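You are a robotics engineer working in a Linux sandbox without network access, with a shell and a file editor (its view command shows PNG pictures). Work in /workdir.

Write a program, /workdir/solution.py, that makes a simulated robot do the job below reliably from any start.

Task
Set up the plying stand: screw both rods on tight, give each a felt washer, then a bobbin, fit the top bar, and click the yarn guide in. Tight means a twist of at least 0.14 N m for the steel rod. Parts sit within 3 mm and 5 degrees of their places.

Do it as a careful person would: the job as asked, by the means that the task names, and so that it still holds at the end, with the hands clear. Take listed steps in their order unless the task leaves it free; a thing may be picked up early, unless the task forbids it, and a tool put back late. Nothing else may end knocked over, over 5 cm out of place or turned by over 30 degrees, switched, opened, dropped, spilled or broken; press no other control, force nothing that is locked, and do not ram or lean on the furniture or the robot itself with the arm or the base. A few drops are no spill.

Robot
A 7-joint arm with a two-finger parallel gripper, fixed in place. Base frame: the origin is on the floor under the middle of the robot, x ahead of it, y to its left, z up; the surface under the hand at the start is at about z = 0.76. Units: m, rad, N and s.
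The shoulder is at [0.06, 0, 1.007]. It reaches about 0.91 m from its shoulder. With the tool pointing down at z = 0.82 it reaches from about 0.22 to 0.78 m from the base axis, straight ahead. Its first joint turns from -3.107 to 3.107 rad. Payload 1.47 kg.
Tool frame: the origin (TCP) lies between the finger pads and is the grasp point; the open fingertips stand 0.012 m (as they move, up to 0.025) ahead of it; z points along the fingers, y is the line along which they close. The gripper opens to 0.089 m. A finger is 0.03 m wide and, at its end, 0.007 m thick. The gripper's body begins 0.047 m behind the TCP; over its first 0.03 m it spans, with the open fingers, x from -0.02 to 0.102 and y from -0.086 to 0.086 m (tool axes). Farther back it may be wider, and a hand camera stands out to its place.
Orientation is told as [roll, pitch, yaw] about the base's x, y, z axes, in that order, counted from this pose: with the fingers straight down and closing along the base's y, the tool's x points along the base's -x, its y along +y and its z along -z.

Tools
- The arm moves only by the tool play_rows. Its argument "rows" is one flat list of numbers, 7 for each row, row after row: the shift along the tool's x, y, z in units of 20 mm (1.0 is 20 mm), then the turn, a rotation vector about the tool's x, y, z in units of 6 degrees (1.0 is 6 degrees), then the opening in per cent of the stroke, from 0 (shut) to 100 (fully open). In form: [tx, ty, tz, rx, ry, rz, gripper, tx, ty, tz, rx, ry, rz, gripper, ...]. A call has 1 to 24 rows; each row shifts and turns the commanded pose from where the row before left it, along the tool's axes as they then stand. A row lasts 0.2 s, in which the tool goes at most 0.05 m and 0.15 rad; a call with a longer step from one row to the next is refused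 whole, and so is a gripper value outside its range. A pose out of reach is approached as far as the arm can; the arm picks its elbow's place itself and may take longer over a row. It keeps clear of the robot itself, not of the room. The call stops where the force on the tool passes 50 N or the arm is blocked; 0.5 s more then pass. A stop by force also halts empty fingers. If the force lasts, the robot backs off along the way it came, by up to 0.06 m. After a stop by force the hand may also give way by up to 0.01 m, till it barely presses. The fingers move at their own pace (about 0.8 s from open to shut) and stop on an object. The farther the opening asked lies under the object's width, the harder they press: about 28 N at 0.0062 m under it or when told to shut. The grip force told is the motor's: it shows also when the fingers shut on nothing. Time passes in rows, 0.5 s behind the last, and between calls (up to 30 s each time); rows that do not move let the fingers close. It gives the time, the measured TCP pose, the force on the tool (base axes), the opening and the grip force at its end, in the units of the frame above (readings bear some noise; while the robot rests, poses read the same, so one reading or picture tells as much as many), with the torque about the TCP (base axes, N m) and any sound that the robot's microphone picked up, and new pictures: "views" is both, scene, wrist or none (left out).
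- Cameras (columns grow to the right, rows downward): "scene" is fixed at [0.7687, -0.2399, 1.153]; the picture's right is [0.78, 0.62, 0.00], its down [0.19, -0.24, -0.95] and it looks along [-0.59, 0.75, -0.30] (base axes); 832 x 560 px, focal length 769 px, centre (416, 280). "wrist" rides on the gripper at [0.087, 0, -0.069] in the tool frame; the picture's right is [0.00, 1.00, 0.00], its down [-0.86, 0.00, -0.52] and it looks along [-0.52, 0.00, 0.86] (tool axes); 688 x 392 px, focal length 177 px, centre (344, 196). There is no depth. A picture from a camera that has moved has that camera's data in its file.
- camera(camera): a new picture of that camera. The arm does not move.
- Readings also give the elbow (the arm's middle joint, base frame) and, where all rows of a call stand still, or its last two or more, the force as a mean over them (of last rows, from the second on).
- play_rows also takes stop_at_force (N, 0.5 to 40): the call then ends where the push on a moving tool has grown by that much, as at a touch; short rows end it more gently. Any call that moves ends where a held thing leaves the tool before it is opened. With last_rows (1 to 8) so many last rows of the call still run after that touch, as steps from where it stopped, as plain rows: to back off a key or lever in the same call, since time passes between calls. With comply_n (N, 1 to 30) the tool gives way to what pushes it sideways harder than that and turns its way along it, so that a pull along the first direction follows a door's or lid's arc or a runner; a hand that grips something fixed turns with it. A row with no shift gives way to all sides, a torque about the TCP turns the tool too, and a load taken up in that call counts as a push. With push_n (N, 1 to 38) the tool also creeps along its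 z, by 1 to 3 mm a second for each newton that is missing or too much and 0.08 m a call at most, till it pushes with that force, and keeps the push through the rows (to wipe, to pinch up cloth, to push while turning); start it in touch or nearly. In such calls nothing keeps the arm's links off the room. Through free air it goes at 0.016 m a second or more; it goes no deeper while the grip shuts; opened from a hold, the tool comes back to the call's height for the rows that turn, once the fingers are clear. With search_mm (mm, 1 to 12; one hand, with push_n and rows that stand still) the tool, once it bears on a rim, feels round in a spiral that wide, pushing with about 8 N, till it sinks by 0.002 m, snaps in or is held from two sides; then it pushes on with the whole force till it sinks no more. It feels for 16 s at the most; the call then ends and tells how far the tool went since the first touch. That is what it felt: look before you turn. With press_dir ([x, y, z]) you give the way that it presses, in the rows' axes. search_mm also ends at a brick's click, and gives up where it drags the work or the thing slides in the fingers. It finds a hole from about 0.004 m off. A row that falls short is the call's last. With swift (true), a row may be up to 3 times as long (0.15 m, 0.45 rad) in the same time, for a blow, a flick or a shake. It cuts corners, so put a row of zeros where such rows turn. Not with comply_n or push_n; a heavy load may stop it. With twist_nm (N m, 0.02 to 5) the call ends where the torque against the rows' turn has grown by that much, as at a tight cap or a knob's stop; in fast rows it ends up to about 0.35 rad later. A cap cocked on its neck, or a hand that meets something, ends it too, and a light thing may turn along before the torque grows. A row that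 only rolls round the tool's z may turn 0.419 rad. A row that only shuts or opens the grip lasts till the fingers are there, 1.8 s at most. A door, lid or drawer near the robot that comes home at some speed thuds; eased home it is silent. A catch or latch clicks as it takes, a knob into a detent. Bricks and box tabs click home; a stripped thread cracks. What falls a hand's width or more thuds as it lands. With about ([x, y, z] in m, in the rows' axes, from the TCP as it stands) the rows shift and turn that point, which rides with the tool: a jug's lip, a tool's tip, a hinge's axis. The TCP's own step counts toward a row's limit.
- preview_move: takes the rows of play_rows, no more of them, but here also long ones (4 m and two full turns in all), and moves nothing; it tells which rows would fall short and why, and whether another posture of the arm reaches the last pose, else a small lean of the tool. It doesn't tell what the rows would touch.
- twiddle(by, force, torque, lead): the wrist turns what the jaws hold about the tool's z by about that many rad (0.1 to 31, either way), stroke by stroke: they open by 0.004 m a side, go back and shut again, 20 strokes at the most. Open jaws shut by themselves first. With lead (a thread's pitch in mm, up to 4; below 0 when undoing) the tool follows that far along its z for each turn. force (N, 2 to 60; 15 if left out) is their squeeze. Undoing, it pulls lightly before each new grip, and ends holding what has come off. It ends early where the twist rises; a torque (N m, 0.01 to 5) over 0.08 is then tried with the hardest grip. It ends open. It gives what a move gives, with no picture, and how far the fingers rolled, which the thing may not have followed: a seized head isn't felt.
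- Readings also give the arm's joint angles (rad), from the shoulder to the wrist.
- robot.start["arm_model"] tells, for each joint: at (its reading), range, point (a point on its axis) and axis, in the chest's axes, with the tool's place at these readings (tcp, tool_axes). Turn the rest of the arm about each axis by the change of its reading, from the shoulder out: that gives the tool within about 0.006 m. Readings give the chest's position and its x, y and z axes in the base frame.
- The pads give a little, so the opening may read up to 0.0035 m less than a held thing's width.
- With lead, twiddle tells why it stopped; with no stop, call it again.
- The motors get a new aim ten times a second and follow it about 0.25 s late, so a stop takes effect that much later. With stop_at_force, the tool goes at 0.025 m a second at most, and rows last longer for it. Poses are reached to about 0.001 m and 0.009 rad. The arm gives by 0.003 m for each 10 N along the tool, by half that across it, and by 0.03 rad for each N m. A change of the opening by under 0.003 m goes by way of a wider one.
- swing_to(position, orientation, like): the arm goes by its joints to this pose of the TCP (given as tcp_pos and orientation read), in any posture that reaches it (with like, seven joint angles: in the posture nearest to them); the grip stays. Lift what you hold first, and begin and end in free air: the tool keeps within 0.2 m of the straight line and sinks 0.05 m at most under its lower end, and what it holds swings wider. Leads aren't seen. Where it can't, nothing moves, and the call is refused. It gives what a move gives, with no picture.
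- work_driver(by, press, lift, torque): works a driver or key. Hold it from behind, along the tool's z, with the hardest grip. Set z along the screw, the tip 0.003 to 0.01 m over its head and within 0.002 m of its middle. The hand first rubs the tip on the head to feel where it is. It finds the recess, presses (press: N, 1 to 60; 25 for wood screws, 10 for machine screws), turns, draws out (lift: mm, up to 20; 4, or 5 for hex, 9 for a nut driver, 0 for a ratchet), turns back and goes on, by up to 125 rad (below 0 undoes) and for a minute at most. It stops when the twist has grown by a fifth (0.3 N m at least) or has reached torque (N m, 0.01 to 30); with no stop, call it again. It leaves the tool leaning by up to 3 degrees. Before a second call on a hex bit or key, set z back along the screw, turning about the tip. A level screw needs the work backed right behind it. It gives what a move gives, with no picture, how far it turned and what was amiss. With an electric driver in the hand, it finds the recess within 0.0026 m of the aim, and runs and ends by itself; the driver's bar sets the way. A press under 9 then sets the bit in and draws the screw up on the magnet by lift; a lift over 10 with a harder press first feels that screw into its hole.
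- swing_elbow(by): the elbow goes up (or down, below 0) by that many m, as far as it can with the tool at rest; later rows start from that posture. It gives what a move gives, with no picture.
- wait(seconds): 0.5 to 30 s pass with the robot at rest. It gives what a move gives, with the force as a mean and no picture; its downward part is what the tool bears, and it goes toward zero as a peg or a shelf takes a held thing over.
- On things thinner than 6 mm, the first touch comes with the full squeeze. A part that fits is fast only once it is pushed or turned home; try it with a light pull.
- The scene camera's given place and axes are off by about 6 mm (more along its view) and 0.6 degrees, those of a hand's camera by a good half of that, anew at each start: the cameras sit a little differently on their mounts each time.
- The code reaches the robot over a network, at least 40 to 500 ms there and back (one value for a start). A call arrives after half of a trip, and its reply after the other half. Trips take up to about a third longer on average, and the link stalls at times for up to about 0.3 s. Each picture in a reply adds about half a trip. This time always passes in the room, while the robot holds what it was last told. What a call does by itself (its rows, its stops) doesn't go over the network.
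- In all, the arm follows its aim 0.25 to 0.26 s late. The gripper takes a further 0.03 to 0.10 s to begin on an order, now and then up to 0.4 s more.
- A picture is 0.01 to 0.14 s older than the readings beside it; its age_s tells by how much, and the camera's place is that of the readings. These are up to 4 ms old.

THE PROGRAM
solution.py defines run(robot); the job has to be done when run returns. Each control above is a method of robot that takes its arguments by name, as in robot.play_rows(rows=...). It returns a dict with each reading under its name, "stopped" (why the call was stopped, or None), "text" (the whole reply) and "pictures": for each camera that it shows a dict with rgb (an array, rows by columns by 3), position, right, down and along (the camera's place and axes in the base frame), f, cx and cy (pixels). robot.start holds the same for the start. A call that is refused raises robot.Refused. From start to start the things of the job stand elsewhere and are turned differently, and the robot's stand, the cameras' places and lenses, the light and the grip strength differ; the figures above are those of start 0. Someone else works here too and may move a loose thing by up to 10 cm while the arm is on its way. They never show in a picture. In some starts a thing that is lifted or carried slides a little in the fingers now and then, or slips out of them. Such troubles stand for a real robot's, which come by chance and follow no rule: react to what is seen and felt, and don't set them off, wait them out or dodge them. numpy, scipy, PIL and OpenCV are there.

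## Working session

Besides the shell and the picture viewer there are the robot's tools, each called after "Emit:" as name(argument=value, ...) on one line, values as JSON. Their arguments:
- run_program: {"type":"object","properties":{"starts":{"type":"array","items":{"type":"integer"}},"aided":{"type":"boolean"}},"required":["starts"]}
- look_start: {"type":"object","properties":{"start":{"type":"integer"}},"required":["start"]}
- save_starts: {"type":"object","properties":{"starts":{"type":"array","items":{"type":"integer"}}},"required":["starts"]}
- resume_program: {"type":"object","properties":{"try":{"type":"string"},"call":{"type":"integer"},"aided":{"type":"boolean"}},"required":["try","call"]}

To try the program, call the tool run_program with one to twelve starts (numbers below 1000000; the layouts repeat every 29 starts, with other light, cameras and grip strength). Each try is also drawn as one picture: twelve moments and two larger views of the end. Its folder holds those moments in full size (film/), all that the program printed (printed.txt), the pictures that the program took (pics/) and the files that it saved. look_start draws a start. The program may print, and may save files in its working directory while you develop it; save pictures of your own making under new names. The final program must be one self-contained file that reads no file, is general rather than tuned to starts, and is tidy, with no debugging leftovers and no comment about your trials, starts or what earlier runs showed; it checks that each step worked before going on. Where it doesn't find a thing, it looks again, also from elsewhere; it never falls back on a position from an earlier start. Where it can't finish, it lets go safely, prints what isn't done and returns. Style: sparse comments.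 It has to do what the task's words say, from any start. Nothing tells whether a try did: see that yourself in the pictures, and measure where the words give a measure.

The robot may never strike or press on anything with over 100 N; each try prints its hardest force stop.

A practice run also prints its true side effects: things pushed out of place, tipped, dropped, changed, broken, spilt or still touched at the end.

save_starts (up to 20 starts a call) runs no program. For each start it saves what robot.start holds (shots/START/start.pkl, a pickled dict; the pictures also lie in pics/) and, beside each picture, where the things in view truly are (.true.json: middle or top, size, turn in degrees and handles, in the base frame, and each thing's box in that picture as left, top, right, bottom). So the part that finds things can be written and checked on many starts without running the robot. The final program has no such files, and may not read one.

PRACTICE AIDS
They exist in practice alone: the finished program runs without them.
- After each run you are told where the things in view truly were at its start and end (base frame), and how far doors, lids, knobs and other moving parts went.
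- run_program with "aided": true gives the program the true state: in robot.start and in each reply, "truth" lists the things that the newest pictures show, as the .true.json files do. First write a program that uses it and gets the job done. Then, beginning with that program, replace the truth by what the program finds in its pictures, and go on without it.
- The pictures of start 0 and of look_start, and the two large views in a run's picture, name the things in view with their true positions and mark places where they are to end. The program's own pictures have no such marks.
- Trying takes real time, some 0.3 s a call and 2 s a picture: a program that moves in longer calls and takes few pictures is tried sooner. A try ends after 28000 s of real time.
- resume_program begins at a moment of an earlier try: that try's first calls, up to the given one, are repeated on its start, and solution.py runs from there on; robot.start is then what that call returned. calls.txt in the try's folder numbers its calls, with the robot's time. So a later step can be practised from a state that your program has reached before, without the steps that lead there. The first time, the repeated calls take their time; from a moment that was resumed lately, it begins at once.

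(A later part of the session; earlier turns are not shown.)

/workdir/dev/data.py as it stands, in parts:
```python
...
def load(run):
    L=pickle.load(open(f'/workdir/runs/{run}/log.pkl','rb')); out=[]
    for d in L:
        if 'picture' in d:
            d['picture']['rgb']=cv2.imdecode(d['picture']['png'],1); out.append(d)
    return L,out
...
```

Emit:
run_program(starts=[153,154,155,156,157,158,159,171,173,160,161,162], aided=true)

```text
start 153: the program ran to its end; ended at 630 s after 321 calls; force stops 0; side effects: none; picture: runs/024_start153/film.png
truly, at the start (base frame, m): plying stand base middle [0.349, 0.378, 0.779], turned -42.0 degrees; felt washer middle [0.48, 0.259, 0.789], turned -64.0 degrees; plying bobbin middle [0.243, 0.326, 0.81], turned 36.0 degrees; felt washer middle [0.51, 0.197, 0.789], turned -64.0 degrees; plying bobbin middle [0.402, 0.533, 0.81], turned -26.0 degrees; top bar middle [0.102, 0.548, 0.767], turned -166.0 degrees; steel rod middle [0.536, 0.282, 0.856], turned -64.0 degrees; steel rod middle [0.562, 0.228, 0.856], turned -64.0 degrees; yarn guide middle [0.441, 0.202, 0.81], turned -64.0 degrees; parts board middle [0.495, 0.228, 0.775], turned -64.0 degrees; ball winder crank middle [0.657, 0.347, 0.823], turned to 0.0 degrees (shut 0.0, open 360.0)
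truly, at the end (base frame, m): plying stand base middle [0.349, 0.378, 0.779], turned -41.0 degrees; felt washer middle [0.322, 0.422, 0.808], turned -29.0 degrees; plying bobbin middle [0.322, 0.423, 0.861], turned 14.0 degrees; felt washer middle [0.398, 0.358, 0.808], turned 100.0 degrees; plying bobbin middle [0.396, 0.356, 0.861], turned 79.0 degrees; top bar middle [0.359, 0.39, 0.931], turned 138.0 degrees; steel rod middle [0.397, 0.357, 0.867], turned 100.0 degrees; steel rod middle [0.322, 0.423, 0.867], turned 175.0 degrees; yarn guide middle [0.325, 0.351, 0.821], turned -42.0 degrees; parts board middle [0.495, 0.228, 0.775], turned -64.0 degrees; ball winder crank middle [0.657, 0.347, 0.823], turned to 0.0 degrees (shut 0.0, open 360.0)
truly, parts that move: ball winder crank turns from 0 (shut) to 360 (open) degrees: 0 at the start, 0 to 0 on the way, 0 at the end; ball winder chuck turns from 0 (shut) to 360 (open) degrees: 0 at the start, 0 to 0 on the way, 0 at the end; ball winder guide arm turns from 0 (shut) to 75 (open) degrees: 0 at the start, 0 to 0 on the way, 0 at the end
The plying stand is set up.

start 154: the program ran to its end; ended at 565 s after 342 calls; force stops 0; side effects: none; picture: runs/024_start154/film.png
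truly, at the start (base frame, m): plying stand base middle [0.389, 0.458, 0.779], turned 28.0 degrees; felt washer middle [0.504, 0.204, 0.789], turned -51.0 degrees; plying bobbin middle [0.204, 0.393, 0.81], turned 92.0 degrees; felt washer middle [0.548, 0.151, 0.789], turned -51.0 degrees; plying bobbin middle [0.319, 0.281, 0.81], turned 7.0 degrees; top bar middle [0.131, 0.545, 0.767], turned -42.0 degrees; steel rod middle [0.553, 0.239, 0.856], turned -51.0 degrees; steel rod middle [0.591, 0.192, 0.856], turned -51.0 degrees; yarn guide middle [0.479, 0.14, 0.81], turned -51.0 degrees; parts board middle [0.526, 0.178, 0.775], turned -51.0 degrees
truly, at the end (base frame, m): plying stand base middle [0.388, 0.458, 0.779], turned 29.0 degrees; felt washer middle [0.424, 0.495, 0.808], turned 73.0 degrees; plying bobbin middle [0.336, 0.447, 0.861], turned -110.0 degrees; plying bobbin middle [0.425, 0.496, 0.861], turned 73.0 degrees; top bar middle [0.38, 0.471, 0.931], turned 29.0 degrees; steel rod middle [0.424, 0.496, 0.867], turned -175.0 degrees; steel rod middle [0.336, 0.448, 0.867], turned -162.0 degrees; yarn guide middle [0.405, 0.426, 0.821], turned -152.0 degrees; parts board middle [0.525, 0.177, 0.775], turned -51.0 degrees; ball winder crank middle [0.693, 0.311, 0.823], turned to 0.0 degrees (shut 0.0, open 360.0)
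truly, parts that move: ball winder crank turns from 0 (shut) to 360 (open) degrees: 0 at the start, 0 to 0 on the way, 0 at the end; ball winder chuck turns from 0 (shut) to 360 (open) degrees: 0 at the start, 0 to 0 on the way, 0 at the end; ball winder guide arm turns from 0 (shut) to 75 (open) degrees: 0 at the start, 0 to 0 on the way, 0 at the end
The plying stand is set up.

start 155: the program ran to its end; ended at 630 s after 339 calls; force stops 0; side effects: none; picture: runs/024_start155/film.png
truly, at the start (base frame, m): plying stand base middle [0.484, 0.455, 0.779], turned -118.0 degrees; felt washer middle [0.603, 0.38, 0.789], turned -51.0 degrees; plying bobbin middle [0.211, 0.611, 0.81], turned 163.0 degrees; felt washer middle [0.646, 0.326, 0.789], turned -51.0 degrees; plying bobbin middle [0.33, 0.521, 0.81], turned 42.0 degrees; top bar middle [0.289, 0.663, 0.767], turned 124.0 degrees; steel rod middle [0.652, 0.414, 0.856], turned -51.0 degrees; steel rod middle [0.69, 0.367, 0.856], turned -51.0 degrees; yarn guide middle [0.578, 0.315, 0.81], turned -51.0 degrees; parts board middle [0.624, 0.353, 0.775], turned -51.0 degrees; ball winder crank middle [0.763, 0.382, 0.823], turned to 0.0 degrees (shut 0.0, open 360.0)
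truly, at the end (base frame, m): plying stand base middle [0.484, 0.454, 0.779], turned -118.0 degrees; felt washer middle [0.521, 0.491, 0.808], turned 97.0 degrees; plying bobbin middle [0.475, 0.404, 0.861], turned -64.0 degrees; felt washer middle [0.476, 0.402, 0.808], turned -158.0 degrees; plying bobbin middle [0.523, 0.49, 0.861], turned -78.0 degrees; top bar middle [0.498, 0.446, 0.931], turned 62.0 degrees; steel rod middle [0.522, 0.491, 0.867], turned 97.0 degrees; steel rod middle [0.475, 0.403, 0.867], turned 94.0 degrees; yarn guide middle [0.453, 0.471, 0.821], turned 62.0 degrees; parts board middle [0.624, 0.353, 0.775], turned -51.0 degrees
truly, parts that move: ball winder crank turns from 0 (shut) to 360 (open) degrees: 0 at the start, 0 to 0 on the way, 0 at the end; ball winder chuck turns from 0 (shut) to 360 (open) degrees: 0 at the start, 0 to 0 on the way, 0 at the end; ball winder guide arm turns from 0 (shut) to 75 (open) degrees: 0 at the start, 0 to 0 on the way, 0 at the end
Trouble with a bobbin: the bobbin has been moved.
The plying stand is set up.

start 156: the program ran to its end; ended at 770 s after 369 calls; force stops 0; side effects: none; picture: runs/024_start156/film.png
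truly, at the start (base frame, m): plying stand base middle [0.55, 0.472, 0.779], turned -44.0 degrees; felt washer middle [0.677, 0.305, 0.789], turned -43.0 degrees; plying bobbin middle [0.37, 0.514, 0.81], turned 127.0 degrees; felt washer middle [0.727, 0.258, 0.789], turned -43.0 degrees; plying bobbin middle [0.416, 0.605, 0.81], turned 105.0 degrees; top bar middle [0.425, 0.359, 0.767], turned -162.0 degrees; steel rod middle [0.721, 0.346, 0.856], turned -43.0 degrees; steel rod middle [0.765, 0.305, 0.856], turned -43.0 degrees; yarn guide middle [0.661, 0.238, 0.81], turned -43.0 degrees
truly, at the end (base frame, m): plying stand base middle [0.55, 0.472, 0.779], turned -44.0 degrees; plying bobbin middle [0.598, 0.449, 0.861], turned 157.0 degrees; plying bobbin middle [0.525, 0.518, 0.861], turned 179.0 degrees; top bar middle [0.562, 0.483, 0.931], turned 136.0 degrees; steel rod middle [0.597, 0.449, 0.867], turned 65.0 degrees; steel rod middle [0.525, 0.518, 0.867], turned 50.0 degrees; yarn guide middle [0.525, 0.446, 0.821], turned -44.0 degrees; parts board middle [0.702, 0.282, 0.775], turned -43.0 degrees
truly, parts that move: ball winder crank turns from 0 (shut) to 360 (open) degrees: 0 at the start, 0 to 0 on the way, 0 at the end; ball winder chuck turns from 0 (shut) to 360 (open) degrees: 0 at the start, 0 to 0 on the way, 0 at the end; ball winder guide arm turns from 0 (shut) to 75 (open) degrees: 0 at the start, 0 to 0 on the way, 0 at the end
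The plying stand is set up.

start 157: the program ran to its end; ended at 592 s after 334 calls; force stops 0; side effects: none; picture: runs/024_start157/film.png
truly, at the start (base frame, m): plying stand base middle [0.489, 0.41, 0.779], turned 39.0 degrees; felt washer middle [0.58, 0.309, 0.789], turned -46.0 degrees; plying bobbin middle [0.364, 0.523, 0.81], turned -37.0 degrees; felt washer middle [0.628, 0.259, 0.789], turned -46.0 degrees; plying bobbin middle [0.283, 0.636, 0.81], turned 72.0 degrees; top bar middle [0.199, 0.557, 0.767], turned 165.0 degrees; steel rod middle [0.627, 0.347, 0.856], turned -46.0 degrees; steel rod middle [0.668, 0.304, 0.856], turned -46.0 degrees; yarn guide middle [0.561, 0.242, 0.81], turned -46.0 degrees; parts board middle [0.604, 0.284, 0.775], turned -46.0 degrees; ball winder crank middle [0.763, 0.382, 0.823], turned to 0.0 degrees (shut 0.0, open 360.0)
truly, at the end (base frame, m): plying stand base middle [0.489, 0.409, 0.779], turned 39.0 degrees; felt washer middle [0.518, 0.454, 0.808], turned 171.0 degrees; plying bobbin middle [0.439, 0.39, 0.861], turned 79.0 degrees; plying bobbin middle [0.517, 0.453, 0.861], turned 41.0 degrees; top bar middle [0.479, 0.422, 0.931], turned -141.0 degrees; steel rod middle [0.517, 0.453, 0.867], turned 165.0 degrees; steel rod middle [0.44, 0.39, 0.867], turned 130.0 degrees; yarn guide middle [0.511, 0.381, 0.821], turned -141.0 degrees; parts board middle [0.604, 0.284, 0.775], turned -46.0 degrees
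truly, parts that move: ball winder crank turns from 0 (shut) to 360 (open) degrees: 0 at the start, 0 to 0 on the way, 0 at the end; ball winder chuck turns from 0 (shut) to 360 (open) degrees: 0 at the start, 0 to 0 on the way, 0 at the end; ball winder guide arm turns from 0 (shut) to 75 (open) degrees: 0 at the start, 0 to 0 on the way, 0 at the end
The plying stand is set up.

start 158: the program ran to its end; ended at 747 s after 417 calls; force stops 0; side effects: none; picture: runs/024_start158/film.png
truly, at the start (base frame, m): plying stand base middle [0.486, 0.448, 0.779], turned 41.0 degrees; felt washer middle [0.594, 0.352, 0.789], turned -75.0 degrees; plying bobbin middle [0.356, 0.548, 0.81], turned 126.0 degrees; felt washer middle [0.611, 0.285, 0.789], turned -75.0 degrees; plying bobbin middle [0.22, 0.628, 0.81], turned 46.0 degrees; top bar middle [0.513, 0.667, 0.767], turned -132.0 degrees; steel rod middle [0.653, 0.362, 0.856], turned -75.0 degrees; steel rod middle [0.668, 0.304, 0.856], turned -75.0 degrees; yarn guide middle [0.545, 0.303, 0.81], turned -75.0 degrees; parts board middle [0.603, 0.318, 0.775], turned -75.0 degrees
truly, at the end (base frame, m): plying stand base middle [0.486, 0.448, 0.779], turned 41.0 degrees; felt washer middle [0.513, 0.494, 0.808], turned 121.0 degrees; plying bobbin middle [0.438, 0.427, 0.861], turned -52.0 degrees; felt washer middle [0.437, 0.427, 0.808], turned -62.0 degrees; plying bobbin middle [0.513, 0.493, 0.861], turned 9.0 degrees; top bar middle [0.475, 0.461, 0.931], turned -139.0 degrees; steel rod middle [0.438, 0.427, 0.867], turned 83.0 degrees; steel rod middle [0.513, 0.493, 0.867], turned 23.0 degrees; yarn guide middle [0.51, 0.421, 0.821], turned -151.0 degrees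; parts board middle [0.602, 0.318, 0.775], turned -75.0 degrees
truly, parts that move: ball winder crank turns from 0 (shut) to 360 (open) degrees: 0 at the start, 0 to 0 on the way, 0 at the end; ball winder chuck turns from 0 (shut) to 360 (open) degrees: 0 at the start, 0 to 0 on the way, 0 at the end; ball winder guide arm turns from 0 (shut) to 75 (open) degrees: 0 at the start, 0 to 0 on the way, 0 at the end
Trouble with a bobbin: the bobbin slipped out of the fingers.
Trouble with the top bar: the bar does not sit down.
The plying stand is set up.

start 159: the program ran to its end; ended at 623 s after 338 calls; force stops 0; side effects: none; picture: runs/024_start159/film.png
truly, at the start (base frame, m): plying stand base middle [0.431, 0.299, 0.779], turned 52.0 degrees; felt washer middle [0.53, 0.208, 0.789], turned -28.0 degrees; plying bobbin middle [0.295, 0.356, 0.81], turned -39.0 degrees; felt washer middle [0.591, 0.176, 0.789], turned -28.0 degrees; plying bobbin middle [0.331, 0.509, 0.81], turned -25.0 degrees; top bar middle [0.182, 0.447, 0.767], turned 172.0 degrees; steel rod middle [0.562, 0.259, 0.856], turned -28.0 degrees; steel rod middle [0.615, 0.231, 0.856], turned -28.0 degrees; yarn guide middle [0.533, 0.139, 0.81], turned -28.0 degrees; parts board middle [0.561, 0.192, 0.775], turned -28.0 degrees
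truly, at the end (base frame, m): plying stand base middle [0.431, 0.3, 0.779], turned 51.0 degrees; plying bobbin middle [0.387, 0.27, 0.861], turned 128.0 degrees; plying bobbin middle [0.449, 0.35, 0.861], turned -33.0 degrees; top bar middle [0.419, 0.31, 0.931], turned 51.0 degrees; steel rod middle [0.387, 0.271, 0.867], turned 30.0 degrees; steel rod middle [0.449, 0.349, 0.867], turned 94.0 degrees; yarn guide middle [0.459, 0.277, 0.822], turned -129.0 degrees; parts board middle [0.561, 0.192, 0.775], turned -28.0 degrees; ball winder crank middle [0.728, 0.276, 0.823], turned to 0.0 degrees (shut 0.0, open 360.0)
truly, parts that move: ball winder crank turns from 0 (shut) to 360 (open) degrees: 0 at the start, 0 to 0 on the way, 0 at the end; ball winder chuck turns from 0 (shut) to 360 (open) degrees: 0 at the start, 0 to 0 on the way, 0 at the end; ball winder guide arm turns from 0 (shut) to 75 (open) degrees: 0 at the start, 0 to 0 on the way, 0 at the end
The plying stand is set up.

start 171: the program ran to its end; ended at 892 s after 432 calls; force stops 0; side effects: none; picture: runs/024_start171/film.png
truly, at the start (base frame, m): plying stand base middle [0.563, 0.487, 0.779], turned 132.0 degrees; felt washer middle [0.51, 0.289, 0.789], turned -39.0 degrees; plying bobbin middle [0.41, 0.399, 0.81], turned 88.0 degrees; felt washer middle [0.563, 0.245, 0.789], turned -39.0 degrees; plying bobbin middle [0.384, 0.548, 0.81], turned -34.0 degrees; top bar middle [0.222, 0.616, 0.767], turned -134.0 degrees; steel rod middle [0.551, 0.333, 0.856], turned -39.0 degrees; steel rod middle [0.598, 0.295, 0.856], turned -39.0 degrees; yarn guide middle [0.499, 0.221, 0.81], turned -39.0 degrees; parts board middle [0.536, 0.267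, 0.775], turned -39.0 degrees; ball winder crank middle [0.763, 0.382, 0.823], turned to 0.0 degrees (shut 0.0, open 360.0)
truly, at the end (base frame, m): plying stand base middle [0.562, 0.487, 0.779], turned 132.0 degrees; plying bobbin middle [0.517, 0.514, 0.861], turned -132.0 degrees; plying bobbin middle [0.583, 0.439, 0.861], turned -127.0 degrees; top bar middle [0.551, 0.475, 0.931], turned 132.0 degrees; steel rod middle [0.517, 0.513, 0.867], turned -24.0 degrees; steel rod middle [0.584, 0.439, 0.867], turned 155.0 degrees; yarn guide middle [0.589, 0.511, 0.821], turned -48.0 degrees; parts board middle [0.536, 0.266, 0.775], turned -39.0 degrees
truly, parts that move: ball winder crank turns from 0 (shut) to 360 (open) degrees: 0 at the start, 0 to 0 on the way, 0 at the end; ball winder chuck turns from 0 (shut) to 360 (open) degrees: 0 at the start, 0 to 0 on the way, 0 at the end; ball winder guide arm turns from 0 (shut) to 75 (open) degrees: 0 at the start, 0 to 0 on the way, 0 at the end
Trouble with the yarn guide: the guide has to be taken anew.
The plying stand is set up.

start 173: the program ran to its end; ended at 608 s after 363 calls; force stops 0; side effects: none; picture: runs/024_start173/film.png
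truly, at the start (base frame, m): plying stand base middle [0.425, 0.417, 0.779], turned -126.0 degrees; felt washer middle [0.523, 0.346, 0.789], turned -42.0 degrees; plying bobbin middle [0.263, 0.59, 0.81], turned -79.0 degrees; felt washer middle [0.574, 0.3, 0.789], turned -42.0 degrees; plying bobbin middle [0.398, 0.61, 0.81], turned -15.0 degrees; top bar middle [0.136, 0.631, 0.767], turned 30.0 degrees; steel rod middle [0.567, 0.388, 0.856], turned -42.0 degrees; steel rod middle [0.611, 0.348, 0.856], turned -42.0 degrees; yarn guide middle [0.508, 0.279, 0.81], turned -42.0 degrees; parts board middle [0.549, 0.323, 0.775], turned -42.0 degrees
truly, at the end (base frame, m): plying stand base middle [0.425, 0.417, 0.779], turned -126.0 degrees; plying bobbin middle [0.468, 0.448, 0.861], turned -7.0 degrees; plying bobbin middle [0.408, 0.366, 0.861], turned -171.0 degrees; top bar middle [0.439, 0.408, 0.931], turned 54.0 degrees; steel rod middle [0.467, 0.448, 0.867], turned 59.0 degrees; steel rod middle [0.408, 0.367, 0.867], turned 163.0 degrees; yarn guide middle [0.396, 0.438, 0.821], turned 54.0 degrees; parts board middle [0.549, 0.323, 0.775], turned -42.0 degrees; ball winder crank middle [0.693, 0.382, 0.823], turned to 0.0 degrees (shut 0.0, open 360.0)
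truly, parts that move: ball winder crank turns from 0 (shut) to 360 (open) degrees: 0 at the start, 0 to 0 on the way, 0 at the end; ball winder chuck turns from 0 (shut) to 360 (open) degrees: 0 at the start, 0 to 0 on the way, 0 at the end; ball winder guide arm turns from 0 (shut) to 75 (open) degrees: 0 at the start, 0 to 0 on the way, 0 at the end
The plying stand is set up.

start 160: the program ran to its end; ended at 671 s after 333 calls; force stops 0; side effects: none; picture: runs/024_start160/film.png
truly, at the start (base frame, m): plying stand base middle [0.492, 0.474, 0.779], turned -47.0 degrees; felt washer middle [0.558, 0.304, 0.789], turned -63.0 degrees; plying bobbin middle [0.314, 0.565, 0.81], turned 14.0 degrees; felt washer middle [0.59, 0.243, 0.789], turned -63.0 degrees; plying bobbin middle [0.244, 0.659, 0.81], turned 44.0 degrees; top bar middle [0.391, 0.66, 0.767], turned 157.0 degrees; steel rod middle [0.613, 0.327, 0.856], turned -63.0 degrees; steel rod middle [0.641, 0.274, 0.856], turned -63.0 degrees; yarn guide middle [0.52, 0.246, 0.81], turned -63.0 degrees; parts board middle [0.574, 0.273, 0.775], turned -63.0 degrees; ball winder crank middle [0.763, 0.382, 0.823], turned to 0.0 degrees (shut 0.0, open 360.0)
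truly, at the end (base frame, m): plying stand base middle [0.492, 0.474, 0.779], turned -47.0 degrees; plying bobbin middle [0.537, 0.448, 0.861], turned 117.0 degrees; felt washer middle [0.47, 0.522, 0.808], turned -100.0 degrees; plying bobbin middle [0.47, 0.522, 0.861], turned 91.0 degrees; top bar middle [0.503, 0.485, 0.931], turned 133.0 degrees; steel rod middle [0.47, 0.521, 0.867], turned -177.0 degrees; steel rod middle [0.537, 0.448, 0.867], turned -177.0 degrees; yarn guide middle [0.465, 0.449, 0.821], turned -47.0 degrees; parts board middle [0.574, 0.273, 0.775], turned -63.0 degrees
truly, parts that move: ball winder crank turns from 0 (shut) to 360 (open) degrees: 0 at the start, 0 to 0 on the way, 0 at the end; ball winder chuck turns from 0 (shut) to 360 (open) degrees: 0 at the start, 0 to 0 on the way, 0 at the end; ball winder guide arm turns from 0 (shut) to 75 (open) degrees: 0 at the start, 0 to 0 on the way, 0 at the end
The plying stand is set up.

start 161: the program ran to its end; ended at 710 s after 382 calls; force stops 0; side effects: none; picture: runs/024_start161/film.png
truly, at the start (base frame, m): plying stand base middle [0.498, 0.377, 0.779], turned -108.0 degrees; felt washer middle [0.611, 0.258, 0.789], turned -52.0 degrees; plying bobbin middle [0.192, 0.576, 0.81], turned -131.0 degrees; felt washer middle [0.653, 0.204, 0.789], turned -52.0 degrees; plying bobbin middle [0.375, 0.526, 0.81], turned 148.0 degrees; top bar middle [0.282, 0.358, 0.767], turned -44.0 degrees; steel rod middle [0.661, 0.291, 0.856], turned -52.0 degrees; steel rod middle [0.698, 0.244, 0.856], turned -52.0 degrees; yarn guide middle [0.584, 0.194, 0.81], turned -52.0 degrees; ball winder core middle [0.509, 0.679, 0.807], turned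 -45.0 degrees; parts board middle [0.632, 0.231, 0.775], turned -52.0 degrees; ball winder core middle [0.608, 0.665, 0.807], turned -45.0 degrees
truly, at the end (base frame, m): plying stand base middle [0.498, 0.377, 0.779], turned -108.0 degrees; plying bobbin middle [0.498, 0.324, 0.861], turned -92.0 degrees; plying bobbin middle [0.529, 0.42, 0.861], turned 86.0 degrees; top bar middle [0.514, 0.371, 0.931], turned 72.0 degrees; steel rod middle [0.529, 0.42, 0.867], turned 160.0 degrees; steel rod middle [0.498, 0.324, 0.867], turned 106.0 degrees; yarn guide middle [0.464, 0.388, 0.821], turned 72.0 degrees; parts board middle [0.632, 0.231, 0.775], turned -52.0 degrees
truly, parts that move: ball winder crank turns from 0 (shut) to 360 (open) degrees: 0 at the start, 0 to 0 on the way, 0 at the end; ball winder chuck turns from 0 (shut) to 360 (open) degrees: 0 at the start, 0 to 0 on the way, 0 at the end; ball winder guide arm turns from 0 (shut) to 75 (open) degrees: 0 at the start, 0 to 0 on the way, 0 at the end
The plying stand is set up.

start 162: the program ran to its end; ended at 611 s after 332 calls; force stops 0; side effects: none; picture: runs/024_start162/film.png
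truly, at the start (base frame, m): plying stand base middle [0.425, 0.34, 0.779], turned 31.0 degrees; felt washer middle [0.632, 0.217, 0.789], turned -32.0 degrees; plying bobbin middle [0.266, 0.457, 0.81], turned -69.0 degrees; felt washer middle [0.691, 0.18, 0.789], turned -32.0 degrees; plying bobbin middle [0.616, 0.323, 0.81], turned 141.0 degrees; top bar middle [0.543, 0.511, 0.767], turned -51.0 degrees; steel rod middle [0.668, 0.265, 0.856], turned -32.0 degrees; steel rod middle [0.719, 0.233, 0.856], turned -32.0 degrees; yarn guide middle [0.63, 0.147, 0.81], turned -32.0 degrees
truly, at the end (base frame, m): plying stand base middle [0.425, 0.34, 0.779], turned 31.0 degrees; plying bobbin middle [0.373, 0.328, 0.861], turned -104.0 degrees; plying bobbin middle [0.459, 0.379, 0.861], turned -44.0 degrees; top bar middle [0.416, 0.354, 0.931], turned -149.0 degrees; steel rod middle [0.46, 0.379, 0.867], turned 171.0 degrees; steel rod middle [0.374, 0.328, 0.867], turned 141.0 degrees; yarn guide middle [0.443, 0.309, 0.821], turned -136.0 degrees; parts board middle [0.662, 0.198, 0.775], turned -32.0 degrees; ball winder crank middle [0.799, 0.276, 0.823], turned to 0.0 degrees (shut 0.0, open 360.0)
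truly, parts that move: ball winder crank turns from 0 (shut) to 360 (open) degrees: 0 at the start, 0 to 0 on the way, 0 at the end; ball winder chuck turns from 0 (shut) to 360 (open) degrees: 0 at the start, 0 to 0 on the way, 0 at the end; ball winder guide arm turns from 0 (shut) to 75 (open) degrees: 0 at the start, 0 to 0 on the way, 0 at the end
The plying stand is set up.
```

```bash
cd /workdir; export OMP_NUM_THREADS=1; cat dev/gyaw.py; python3 dev/gyaw.py 024 2>&1 | cut -c1-260 | tail -30; cat dev/tight.py | head -20; python3 dev/tight.py 024 2>&1 | tail -14
```

```text
import sys,pickle,glob,numpy as np
for d in sorted(sum([glob.glob(f'/workdir/runs/{p}*') for p in sys.argv[1:]],[])):
    try: L=pickle.load(open(d+'/log.pkl','rb'))
    except Exception: continue
    out=[]
    for e in L:
        if 'picture' in e and e.get('truth') and any(s in e['stack'] for s in ('fit_guide',)):
            g=[t for t in e['truth'] if t['name']=='yarn guide']; b=[t for t in e['truth'] if t['name']=='plying stand base']; 
            if g:
                h=np.degrees(e['pose'][3]); y=g[0].get('yaw',g[0].get('turn_deg'))
                out.append('%s h%.0f g%.1f'%(e['stack'][-2][:5],(y-h+90)%180-90,1000*e['gap'])+(' b%.0f'%((y-b[0]['yaw']+180)%360-180) if b and 'present' in e['stack'] else ''))
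    print(d[-12:],' | '.join(out))
024_start153 reach h-90 g30.8 | reach h-90 g30.8 | pick h-90 g19.3 | prese h-90 g19.3 b0 | prese h89 g19.3 b-1
024_start154 reach h90 g30.7 | reach h89 g30.7 | pick h89 g19.3 | prese h90 g19.3 b179 | prese h-90 g19.3 b-180
024_start155 reach h-90 g31.0 | reach h-90 g31.0 | pick h-90 g19.3 | prese h-90 g19.3 b-180 | prese h-90 g19.3 b-180
024_start156 reach h-90 g30.8 | reach h-90 g30.8 | pick h-90 g19.1 | prese h90 g19.1 b0 | prese h90 g19.1 b0
024_start157 reach h-90 g30.9 | reach h90 g30.9 | pick h90 g18.9 | prese h90 g18.9 b-180 | prese h90 g18.9 b-180
024_start158 reach h-90 g30.7 | reach h-90 g30.7 | pick h-90 g19.2 | prese h78 g18.7 b168 | prese h78 g18.7 b168
024_start159 reach h90 g30.5 | reach h90 g30.5 | pick h90 g19.1 | prese h89 g19.1 b-180 | prese h90 g19.1 b-180
024_start160 reach h90 g31.3 | reach h90 g31.3 | pick h90 g19.0 | prese h-90 g19.0 b0 | prese h-90 g19.0 b0
024_start161 reach h-90 g31.0 | reach h-90 g31.0 | pick h-90 g19.2 | prese h-90 g19.2 b-180 | prese h-90 g19.2 b-180
024_start162 reach h-90 g30.6 | reach h-90 g30.6 | pick h90 g19.3 | prese h-77 g19.0 b-167 | prese h-77 g19.0 b-167
024_start171 reach h-90 g30.5 | reach h-90 g30.5 | pick h-90 g19.7 | prese h-90 g19.7 b-171 | prese h-90 g19.7 b-171 | reach h90 g31.0 | reach h90 g31.0 | pick h90 g19.4 | prese h-90 g19.4 b-180 | prese h90 g19.4 b-180
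024_start173 reach h90 g31.2 | reach h-90 g31.2 | pick h-90 g19.0 | prese h90 g19.0 b-180 | prese h90 g19.0 b-180
import sys,pickle,numpy as np
for run in sys.argv[1:]:
    L=pickle.load(open(f'/workdir/runs/{run}/log.pkl','rb')); out=''; prev=None; rest=[]; n=0
    for d in L:
        if 'tighten' not in d['stack'] or 'tcp_pos' not in d: continue
        rods=[t for t in d['truth'] if t['name']=='steel rod' and abs(t['centre'][2]-.867)<.002]
        if not rods: continue
        t=min(rods,key=lambda t:np.linalg.norm(np.subtract(t['centre'],d['tcp_pos'])[:2])); b=[t for t in d['truth'] if t['name']=='plying stand base'][0]
        tw=d['ft_torque'][2]+np.cross(np.subtract(d['tcp_pos'],t['centre'])*[1,1,0],d['ft_force'])[2]
        if 'rest' in d['stack']: rest.append(tw); continue
        if rest: out+=' %d@%d'%(round(100*np.mean(rest)),prev); rest=[]
        if 'grip' in d['stack'] and d['finger_gap']<.03:
            n+=1
            if n>5: break
            out+='\n    g%.0fN y%d b%d:'%(d['gripper_force'],t['yaw'],b['yaw'])
        if 'sweep' in d['stack'] and d['finger_gap']<.03: rest=[tw]; prev=t['yaw']
    print(run,out)
Traceback (most recent call last):
  File "/workdir/dev/tight.py", line 3, in <module>
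    L=pickle.load(open(f'/workdir/runs/{run}/log.pkl','rb')); out=''; prev=None; rest=[]; n=0
                  ~~~~^^^^^^^^^^^^^^^^^^^^^^^^^^^^^^^^^^^^^
FileNotFoundError: [Errno 2] No such file or directory: '/workdir/runs/024/log.pkl'
```

View /workdir/runs/024_start158/film.png

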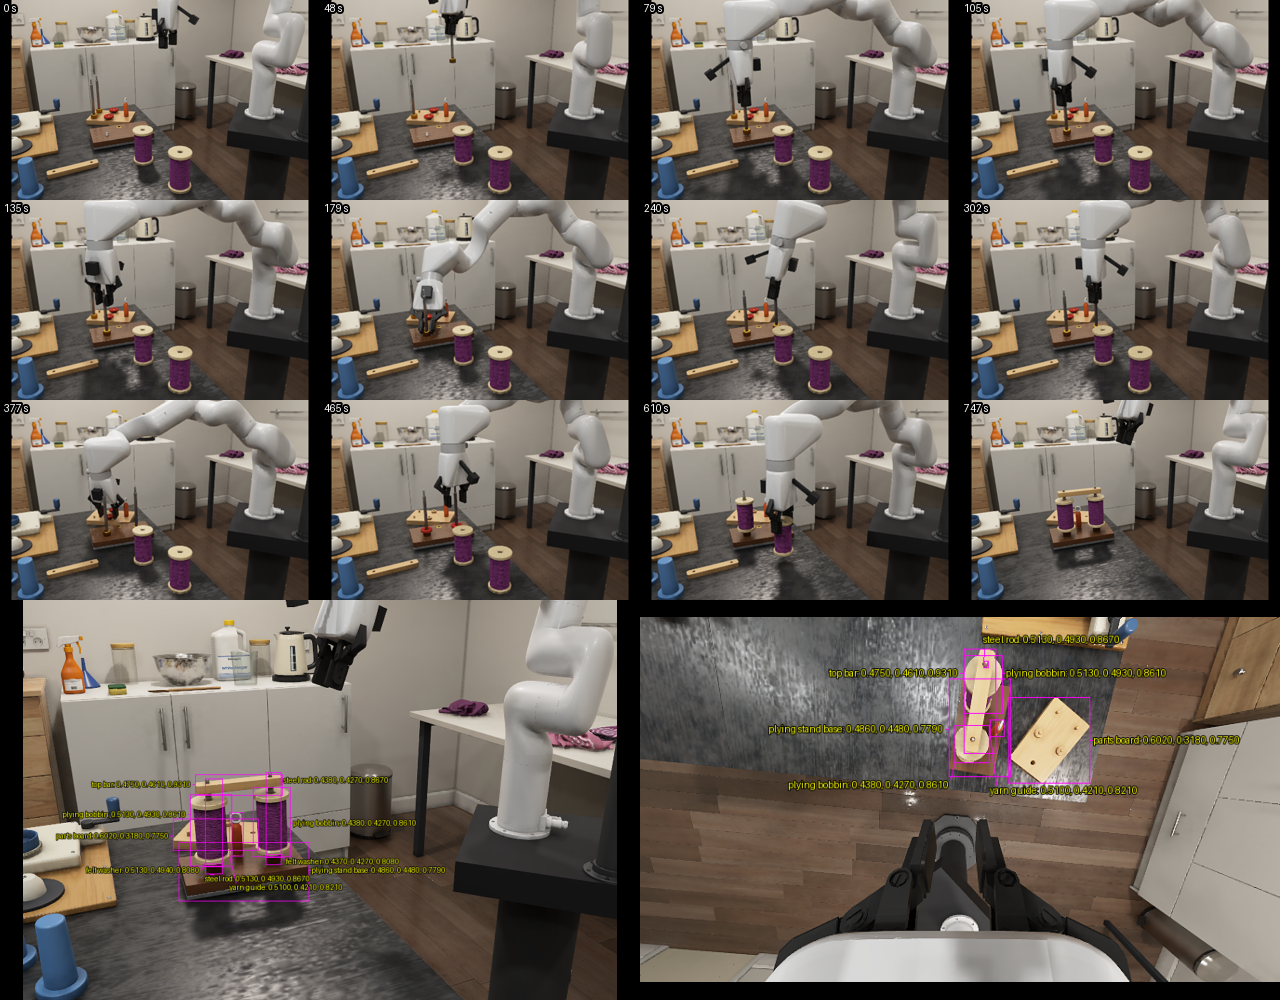

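```bash
cd /workdir; export OMP_NUM_THREADS=1; cat > dev/ringpics.py <<'E'
import sys,pickle,cv2,numpy as np
rows=[]
for d in sys.argv[1:]:
    L=pickle.load(open(f'/workdir/runs/{d}/log.pkl','rb')); row=[]
    for e in L:
        if 'picture' in e and 'fit_guide' in e['stack']:
            im=cv2.imdecode(e['picture']['png'],1)[:,:,::-1]
            row.append(cv2.resize(im[190:290,304:384],None,fx=3.5,fy=3.5,interpolation=cv2.INTER_CUBIC))
    rows.append(np.hstack(row[:5]))
cv2.imwrite('v/ring.png',np.vstack(rows))
E
python3 dev/ringpics.py 024_start158 024_start162 024_start157; for r in runs/024*; do python3 dev/tight.py $(basename $r) | grep -v '^ *g[0-9]*N y[-0-9]* b[-0-9]*:$' | tr -s ' \n' ' ' | cut -c1-260; echo; done
```

```text
024_start153 g28N y-176 b-41: 14@179 19@175 g28N y111 b-41: 11@107 14@103 19@100 

024_start154 g24N y-160 b28: 10@-161 12@-165 14@-169 12@-172 19@-175 g24N y-145 b29: 12@-150 13@-154 13@-155 7@-156 13@-157 17@-160 19@-162 

024_start155 g28N y113 b-118: 12@108 17@104 12@104 14@100 18@97 g28N y107 b-118: 9@105 12@102 12@98 18@94 

024_start156 g28N y78 b-44: 11@74 5@72 5@71 15@68 20@65 g28N y69 b-44: 12@64 15@59 16@54 22@50 

024_start157 g28N y174 b39: 14@170 18@165 g28N y157 b39: 6@153 6@148 12@144 11@142 14@138 13@134 19@130 

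024_start158 g28N y43 b41: 4@38 12@33 16@28 22@23 g28N y97 b41: 15@92 13@88 20@83 

024_start159 g28N y48 b52: 14@44 12@39 16@36 9@35 16@34 22@30 g28N y106 b51: 12@101 13@97 11@97 18@94 

024_start160 g28N y-165 b-47: 12@-170 14@-173 22@-177 g28N y-156 b-47: 4@-161 9@-166 12@-170 12@-173 8@-173 g28N y-173 b-47: 7@-173 13@-174 21@-177 

024_start161 g28N y174 b-108: 10@170 15@165 19@160 g28N y123 b-108: 12@118 12@114 15@111 12@111 8@111 17@110 22@106 

024_start162 g27N y-165 b31: -1@-170 7@-175 12@-180 14@176 20@171 g28N y154 b31: 10@152 8@148 17@144 18@141 

024_start171 g28N y2 b132: 6@-3 12@-7 12@-11 12@-14 15@-18 15@-22 19@-24 g28N y173 b132: 8@169 9@165 10@162 17@158 21@155 

024_start173 g23N y73 b-126: 12@68 15@63 19@59 g22N y-176 b-126: 12@180 12@176 11@175 10@175 11@175 11@171 15@169 15@166 12@163 g23N y163 b-126: 11@163 7@163 7@163 15@163 12@163 12@163 10@163 20@163 
```

View /workdir/v/ring.png

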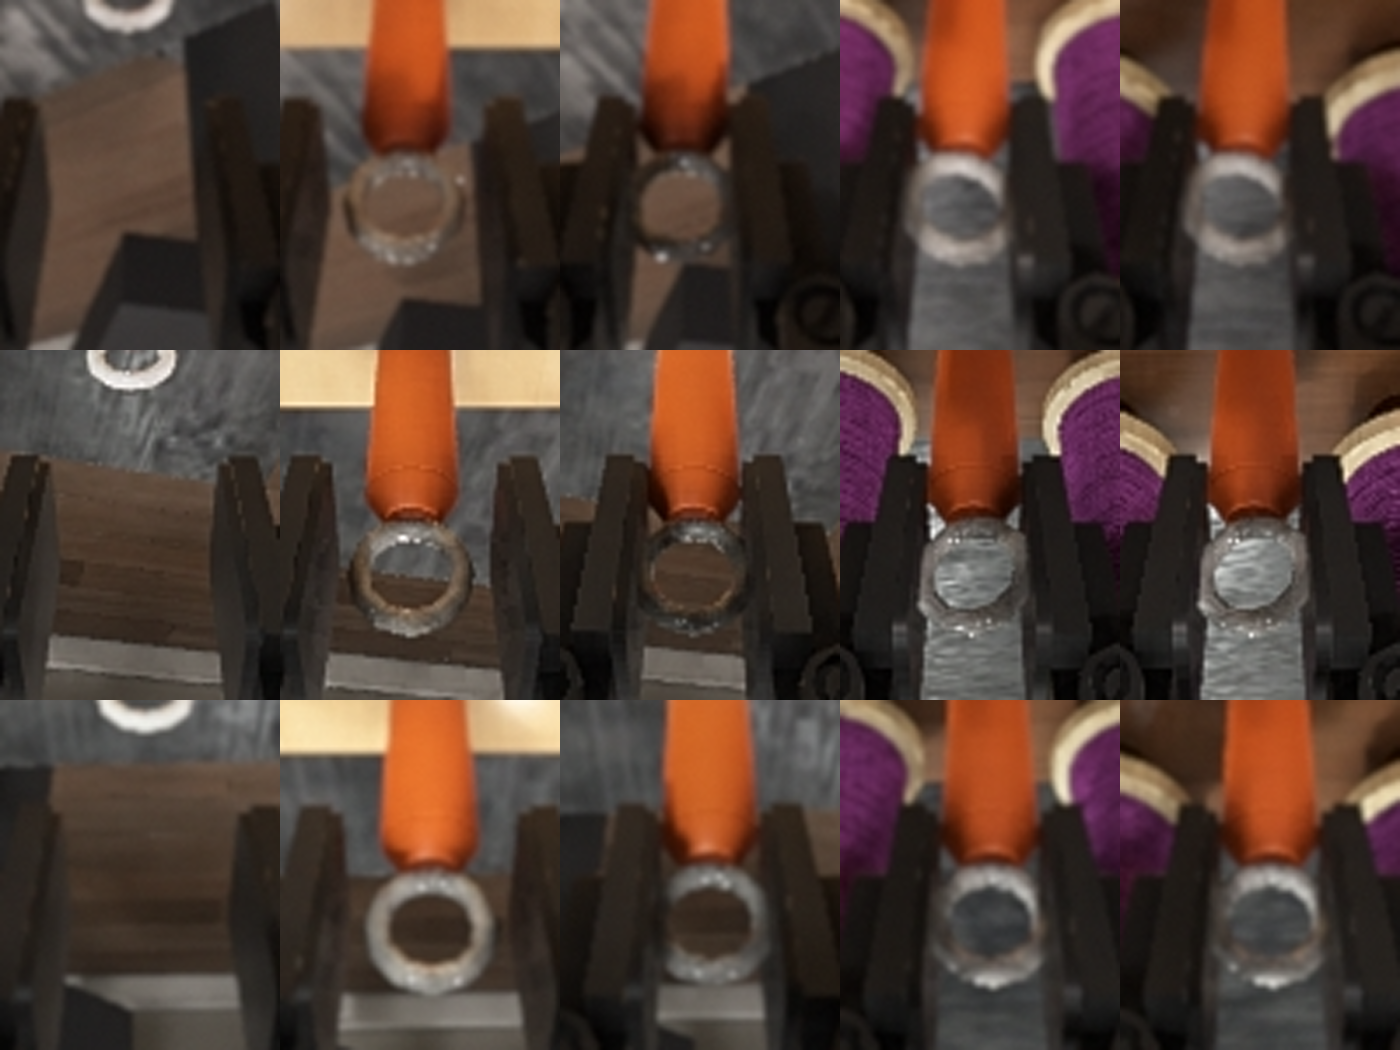

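```bash
cd /workdir; ls shots/0 shots/0/pics start0/pics; python3 - <<'E'
import json,glob
f=sorted(glob.glob('shots/0/**/*.true.json',recursive=True))[0]
d=json.load(open(f)); 
for t in (d if isinstance(d,list) else d.get('things',d)): print(json.dumps(t)[:420])
print([k for k in d] if isinstance(d,dict) else '')
E
```

```text
shots/0:
pics
start.pkl

shots/0/pics:
000_scene.json
000_scene.png
000_scene.true.json
000_wrist.json
000_wrist.png
000_wrist.true.json

start0/pics:
000_scene.json
000_scene.png
000_wrist.json
000_wrist.png
{"name": "plying stand base", "centre": [0.309, 0.428, 0.779], "size": [0.2, 0.11, 0.038], "yaw": 140.0, "tilt": 0, "foot_top_z": [0.76, 0.798], "box": [394, 330, 530, 430]}
{"name": "felt washer", "centre": [0.522, 0.374, 0.789], "size": [0.038, 0.038, 0.006], "yaw": -62.0, "tilt": 0, "foot_top_z": [0.786, 0.792], "box": [586, 427, 627, 452]}
{"name": "plying bobbin", "centre": [0.373, 0.239, 0.81], "size": [0.058, 0.058, 0.1], "yaw": -178.0, "tilt": 0, "foot_top_z": [0.76, 0.86], "box": [362, 366, 426, 492]}
{"name": "felt washer", "centre": [0.554, 0.313, 0.789], "size": [0.038, 0.038, 0.006], "yaw": -62.0, "tilt": 0, "foot_top_z": [0.786, 0.792], "box": [588, 465, 634, 495]}
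{"name": "plying bobbin", "centre": [0.486, 0.592, 0.81], "size": [0.058, 0.058, 0.1], "yaw": -112.0, "tilt": 0, "foot_top_z": [0.76, 0.86], "box": [630, 293, 687, 389]}
{"name": "top bar", "centre": [0.225, 0.605, 0.767], "size": [0.136, 0.022, 0.014], "yaw": -135.0, "tilt": 0, "foot_top_z": [0.76, 0.774], "box": [431, 313, 528, 332]}
{"name": "steel rod", "centre": [0.577, 0.398, 0.856], "size": [0.025, 0.025, 0.156], "yaw": -62.0, "tilt": 0, "foot_top_z": [0.778, 0.934], "box": [658, 300, 692, 465]}
{"name": "steel rod", "centre": [0.605, 0.345, 0.856], "size": [0.025, 0.025, 0.156], "yaw": -62.0, "tilt": 0, "foot_top_z": [0.778, 0.934], "box": [666, 325, 705, 502]}
{"name": "yarn guide", "centre": [0.485, 0.315, 0.81], "size": [0.021, 0.018, 0.092], "yaw": -62.0, "tilt": 0, "foot_top_z": [0.764, 0.856], "box": [531, 387, 554, 469]}
{"name": "parts board", "centre": [0.538, 0.343, 0.775], "size": [0.11, 0.17, 0.031], "yaw": -62.0, "tilt": 0, "foot_top_z": [0.76, 0.791], "box": [510, 433, 716, 531]}
['time_s', 'things']
```

View /workdir/start0/pics/000_scene.png

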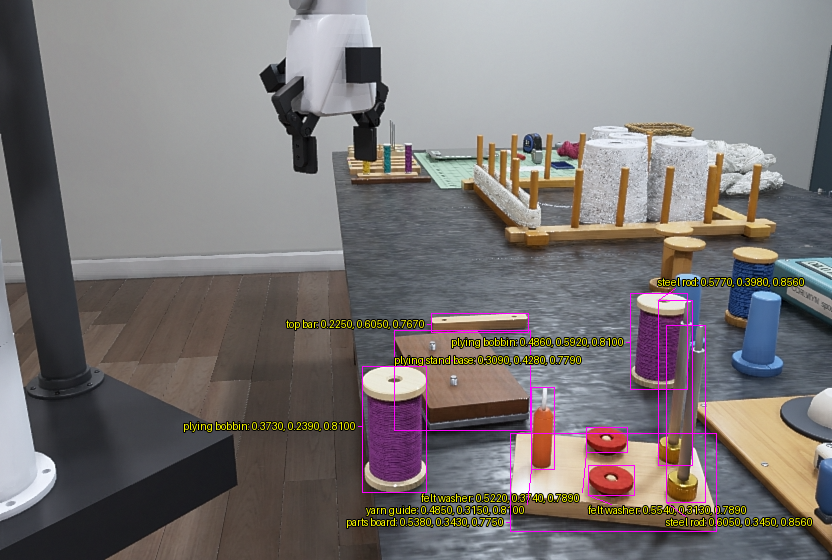

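```bash
cd /workdir; n=$(grep -n "does not sit down" runs/024_start158/trace.txt | cut -d: -f1); sed -n "$((n-22)),$((n+48))p" runs/024_start158/trace.txt | cut -c1-215
```

```text
   ##    base 0.34 [-0.2  0.7  0. ] bar 0.88 [ 0.  0. -0.]
352 pick>reach_round>shift t651 [0.5087, 0.6629, 0.7914] [0.002, 0.524, -2.299] F [0.0, 0.0, -0.7] 0.01 gap 0.0363 q -0.009 1.063 0.26
353 pick>shut>grip t653 [0.5088, 0.663, 0.7917] [0.004, 0.526, -2.299] F [0.6, 0.3, -0.1] -0.04 gap 0.0221 q -0.01 1.065 0.26
354 fit>pick>shift t654 [0.5097, 0.6622, 0.8223] [0.002, 0.522, -2.298] F [0.4, 0.4, 0.5] -0.01 gap 0.0221 q -0.002 1.072 0.251
355 fit>pick>look camera
   ##    base 0.48 [-0.1  0.6  0. ] barH 0.89 [ 0.3  0.4 -0.2] moved [ 0.5 -0.8  0.1]
356 insert>present>travel t657 [0.5099, 0.6616, 1.0119] [0.003, 0.522, -2.298] F [0.0, 0.6, -0.9] 0.0 gap 0.0221 q 0.03 0.759 0.194
357 insert>present>travel t659 [0.4713, 0.4536, 1.0108] [-0.007, 0.534, -2.421] F [-0.5, -0.2, -0.3] -0.01 gap 0.0221 q 0.003 1.981 0.209
358 travel>settle>swing t660 [0.4707, 0.4556, 1.0115] [0.003, 0.532, -2.418] F [0.1, 0.5, -1.4] -0.03 gap 0.0221 q 0.002 1.97 0.223
359 insert>present>look camera
   ##    base 0.79 [0.1 0.6 0. ] barH 0.65 [ 0.2  0.7 -0.3] moved [-0.5  0.7  0.1]
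360 present>settle>swing t662 [0.4711, 0.4566, 1.0114] [0.0, 0.523, -2.426] F [0.2, 0.7, -1.0] 0.01 gap 0.0221 q 0.002 1.958 0.232
361 present>descend>shift t664 [0.4709, 0.457, 0.9851] [0.0, 0.523, -2.428] F [0.2, -0.3, 0.4] 0.01 gap 0.0221 q 0.002 1.998 0.25
362 insert>present>shift t665 [0.4709, 0.457, 0.985] [0.0, 0.523, -2.428] F [1.2, 0.2, -1.5] -0.03 gap 0.0221 q 0.002 1.998 0.25
363 insert>present>look camera
   ##    base 0.78 [0.1 0.8 0. ] barH 0.66 [0.4 0.6 0.2] moved [ 0.5 -0.3  0.2]
364 present>settle>swing t667 [0.4716, 0.4562, 0.9794] [0.0, 0.523, -2.428] F [-0.3, -0.3, -0.3] 0.01 gap 0.0221 q 0.0 2.009 0.251
365 lower>descend>shift t670 [0.4707, 0.4572, 0.956] [0.0, 0.525, -2.426] F [0.1, -0.4, 0.1] 0.05 gap 0.0221 q -0.003 2.039 0.271 stopped in row 6: the force on the tool changed by as much as was aske
366 lower>descend>shift t670 [0.4703, 0.4564, 0.956] [0.0, 0.525, -2.426] F [0.1, 0.6, 3.6] 0.02 gap 0.0221 q -0.003 2.042 0.271
367 fit_bar>release>grip t672 [0.4694, 0.4561, 0.9533] [0.0, 0.525, -2.426] F [-0.2, -0.5, -0.3] -0.01 gap 0.0359 q -0.003 2.049 0.274
368 fit_bar>check_seat>look camera
   ##    base 0.76 [0.1 0.8 0. ] bar 0.51 [1.1 1.6 3.2]
   ## Trouble with the top bar: the bar does not sit down.
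369 recover>survey>travel t674 [0.4712, 0.4541, 1.0073] [-0.002, 0.527, -2.428] F [1.3, 0.2, 0.2] -0.03 gap 0.0359 q 0.014 1.977 0.234
370 recover>survey>travel t676 [0.4487, 0.3137, 1.1007] [0.005, 0.354, -1.246] F [0.4, 0.1, 0.2] -0.04 gap 0.0359 q -0.061 1.726 -1.435
371 travel>settle>swing t677 [0.4501, 0.3134, 1.1001] [0.004, 0.353, -1.239] F [0.6, -0.1, 0.6] -0.01 gap 0.0359 q -0.063 1.717 -1.443
372 recover>survey>swing t678 [0.4499, 0.3135, 1.1003] [0.004, 0.353, -1.239] F [0.0, -1.2, -0.2] 0.0 gap 0.0359 q -0.063 1.717 -1.443
373 recover>survey camera
374 recover>survey>swing t681 [0.3571, 0.3641, 1.1003] [0.0, 0.345, -2.255] F [-0.3, 0.0, -0.5] 0.02 gap 0.0359 q 0.03 2.08 -0.009
375 recover>survey camera
376 recover>survey>swing t684 [0.2884, 0.4448, 1.0999] [-0.002, 0.348, 3.018] F [-0.1, 0.4, 0.0] -0.02 gap 0.0359 q 0.15 1.716 1.435
377 recover>survey camera
378 pick>reach_round>travel t688 [0.4756, 0.4598, 0.9881] [0.001, -0.002, -2.428] F [0.2, -0.3, -0.1] 0.03 gap 0.0359 q -0.042 1.26 0.112
379 travel>settle>swing t689 [0.4751, 0.4609, 0.9882] [0.002, -0.002, -2.421] F [0.7, -0.4, 0.3] 0.02 gap 0.0359 q -0.04 1.258 0.105
380 pick>reach_round>look camera
   ##    base 0.77 [-0.2  1.1  0. ] bar 0.55 [-0.7  0.9  0.1]
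381 reach_round>settle>swing t691 [0.4739, 0.4614, 0.9883] [0.002, 0.0, -2.419] F [0.1, -0.5, 0.0] 0.02 gap 0.0359 q -0.04 1.262 0.108
382 reach_round>descend>shift t693 [0.4758, 0.4607, 0.9515] [0.002, -0.002, -2.421] F [0.3, -0.8, 0.1] 0.01 gap 0.0359 q -0.037 1.347 0.105
383 pick>reach_round>look camera
   ##    base 0.73 [-0.2  0.9  0. ] bar 0.54 [-0.7  0.7  0.2]
384 pick>reach_round>shift t695 [0.4742, 0.46, 0.9516] [0.002, -0.002, -2.421] F [0.0, -0.2, -0.5] 0.0 gap 0.0359 q -0.037 1.358 0.106
385 pick>shut>grip t696 [0.474, 0.4601, 0.9518] [0.002, -0.002, -2.421] F [0.5, -0.5, 0.0] 0.02 gap 0.0223 q -0.037 1.36 0.106
386 fit>pick>shift t698 [0.4726, 0.4608, 0.9814] [0.002, -0.002, -2.419] F [-0.1, -0.2, -0.9] 0.0 gap 0.0223 q -0.033 1.288 0.11
387 fit>pick>look camera
   ##    base 0.74 [0.1 0.8 0. ] barH 0.80 [-0.1  0.1 -0.7] moved [-0.1 -0.1  0.4]
388 insert>present>shift t700 [0.4727, 0.4607, 0.9815] [0.002, -0.002, -2.421] F [0.3, -0.2, -0.5] 0.01 gap 0.0223 q -0.033 1.288 0.11
389 insert>present>look camera
   ##    base 0.74 [-0.   0.7  0. ] barH 0.80 [-0.1 -0.  -0.7] moved [-0.1 -0.   0.1]
390 present>settle>swing t702 [0.4751, 0.4605, 0.9765] [0.002, 0.0, -2.421] F [0.8, -0.3, 0.5] 0.01 gap 0.0223 q -0.033 1.293 0.106
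391 lower>descend>shift t703 [0.4754, 0.4606, 0.9519] [0.002, 0.0, -2.421] F [-0.5, -1.3, 2.0] -0.02 gap 0.0223 q -0.03 1.353 0.108
392 fit_bar>release>grip t705 [0.4752, 0.4606, 0.9497] [0.002, 0.0, -2.421] F [0.2, 0.0, -0.3] 0.01 gap 0.0359 q -0.03 1.356 0.108
393 fit_bar>check_seat>look camera
   ##    base 0.73 [-0.   0.9  0. ] bar 0.62 [-0.   0.1 -0.6]
394 pick>reach_round>travel t707 [0.4751, 0.462, 1.0049] [0.002, 0.0, -2.419] F [1.0, 0.1, -0.3] 0.0 gap 0.0359 q -0.024 1.203 0.112
395 pick>reach_round>travel t710 [0.5413, 0.3023, 0.9102] [0.0, -0.175, -2.885] F [-1.4, 0.3, -0.4] 0.01 gap 0.0307 q -0.168 1.475 0.216
396 travel>settle>swing t710 [0.5412, 0.3029, 0.9087] [0.0, -0.175, -2.885] F [-0.4, 0.5, -0.1] 0.0 gap 0.0307 q -0.168 1.48 0.216
397 pick>reach_round>look camera
   ##    base 0.53 [0.1 0.9 0. ] guide 0.79 [0.2 0.6 0.5]
398 reach_round>settle>swing t714 [0.5418, 0.3028, 0.9085] [0.0, -0.175, -2.885] F [-0.2, 0.2, 0.1] 0.01 gap 0.0307 q -0.168 1.473 0.216
399 reach_round>descend>shift t717 [0.5408, 0.3028, 0.8512] [0.0, -0.175, -2.885] F [0.1, 0.7, 1.0] 0.01 gap 0.0307 q -0.154 1.557 0.206
400 pick>reach_round>look camera
   ##    base 0.50 [-0.2  1.1  0. ] guide 0.79 [0.2 0.7 0.5]
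401 pick>shut>grip t720 [0.5409, 0.3029, 0.8514] [0.0, -0.175, -2.885] F [0.0, 0.0, 0.4] -0.01 gap 0.0192 q -0.154 1.557 0.206
402 fit>pick>shift t721 [0.5413, 0.3031, 0.8814] [0.0, -0.173, -2.885] F [-0.8, -0.2, -0.7] -0.02 gap 0.0192 q -0.155 1.518 0.215
403 fit>pick>look camera
   ##    base 0.55 [-0.   0.8  0. ] guideH 0.76 [-0.4  0.8  0.6] moved [-0.2  0.5 -0. ]
404 insert>present>travel t725 [0.541, 0.3032, 1.0669] [0.0, -0.175, -2.885] F [0.0, 0.0, -1.0] -0.03 gap 0.0192 q -0.14 0.99 0.255
405 insert>present>travel t728 [0.5094, 0.4245, 0.9092] [-0.009, -0.173, 2.292] F [-0.1, 0.2, 0.0] 0.02 gap 0.0187 q -0.208 1.461 1.398
406 travel>settle>swing t730 [0.507, 0.4243, 0.9106] [-0.005, -0.172, 2.292] F [-0.5, -0.8, -0.8] -0.01 gap 0.0187 q -0.208 1.464 1.401
407 insert>present>look camera
   ##    base 0.56 [-0.1  0.9  0. ] guideH 0.83 [-0.3  0.3 -0.1] moved [-0.6 -1.3 -1. ]
```

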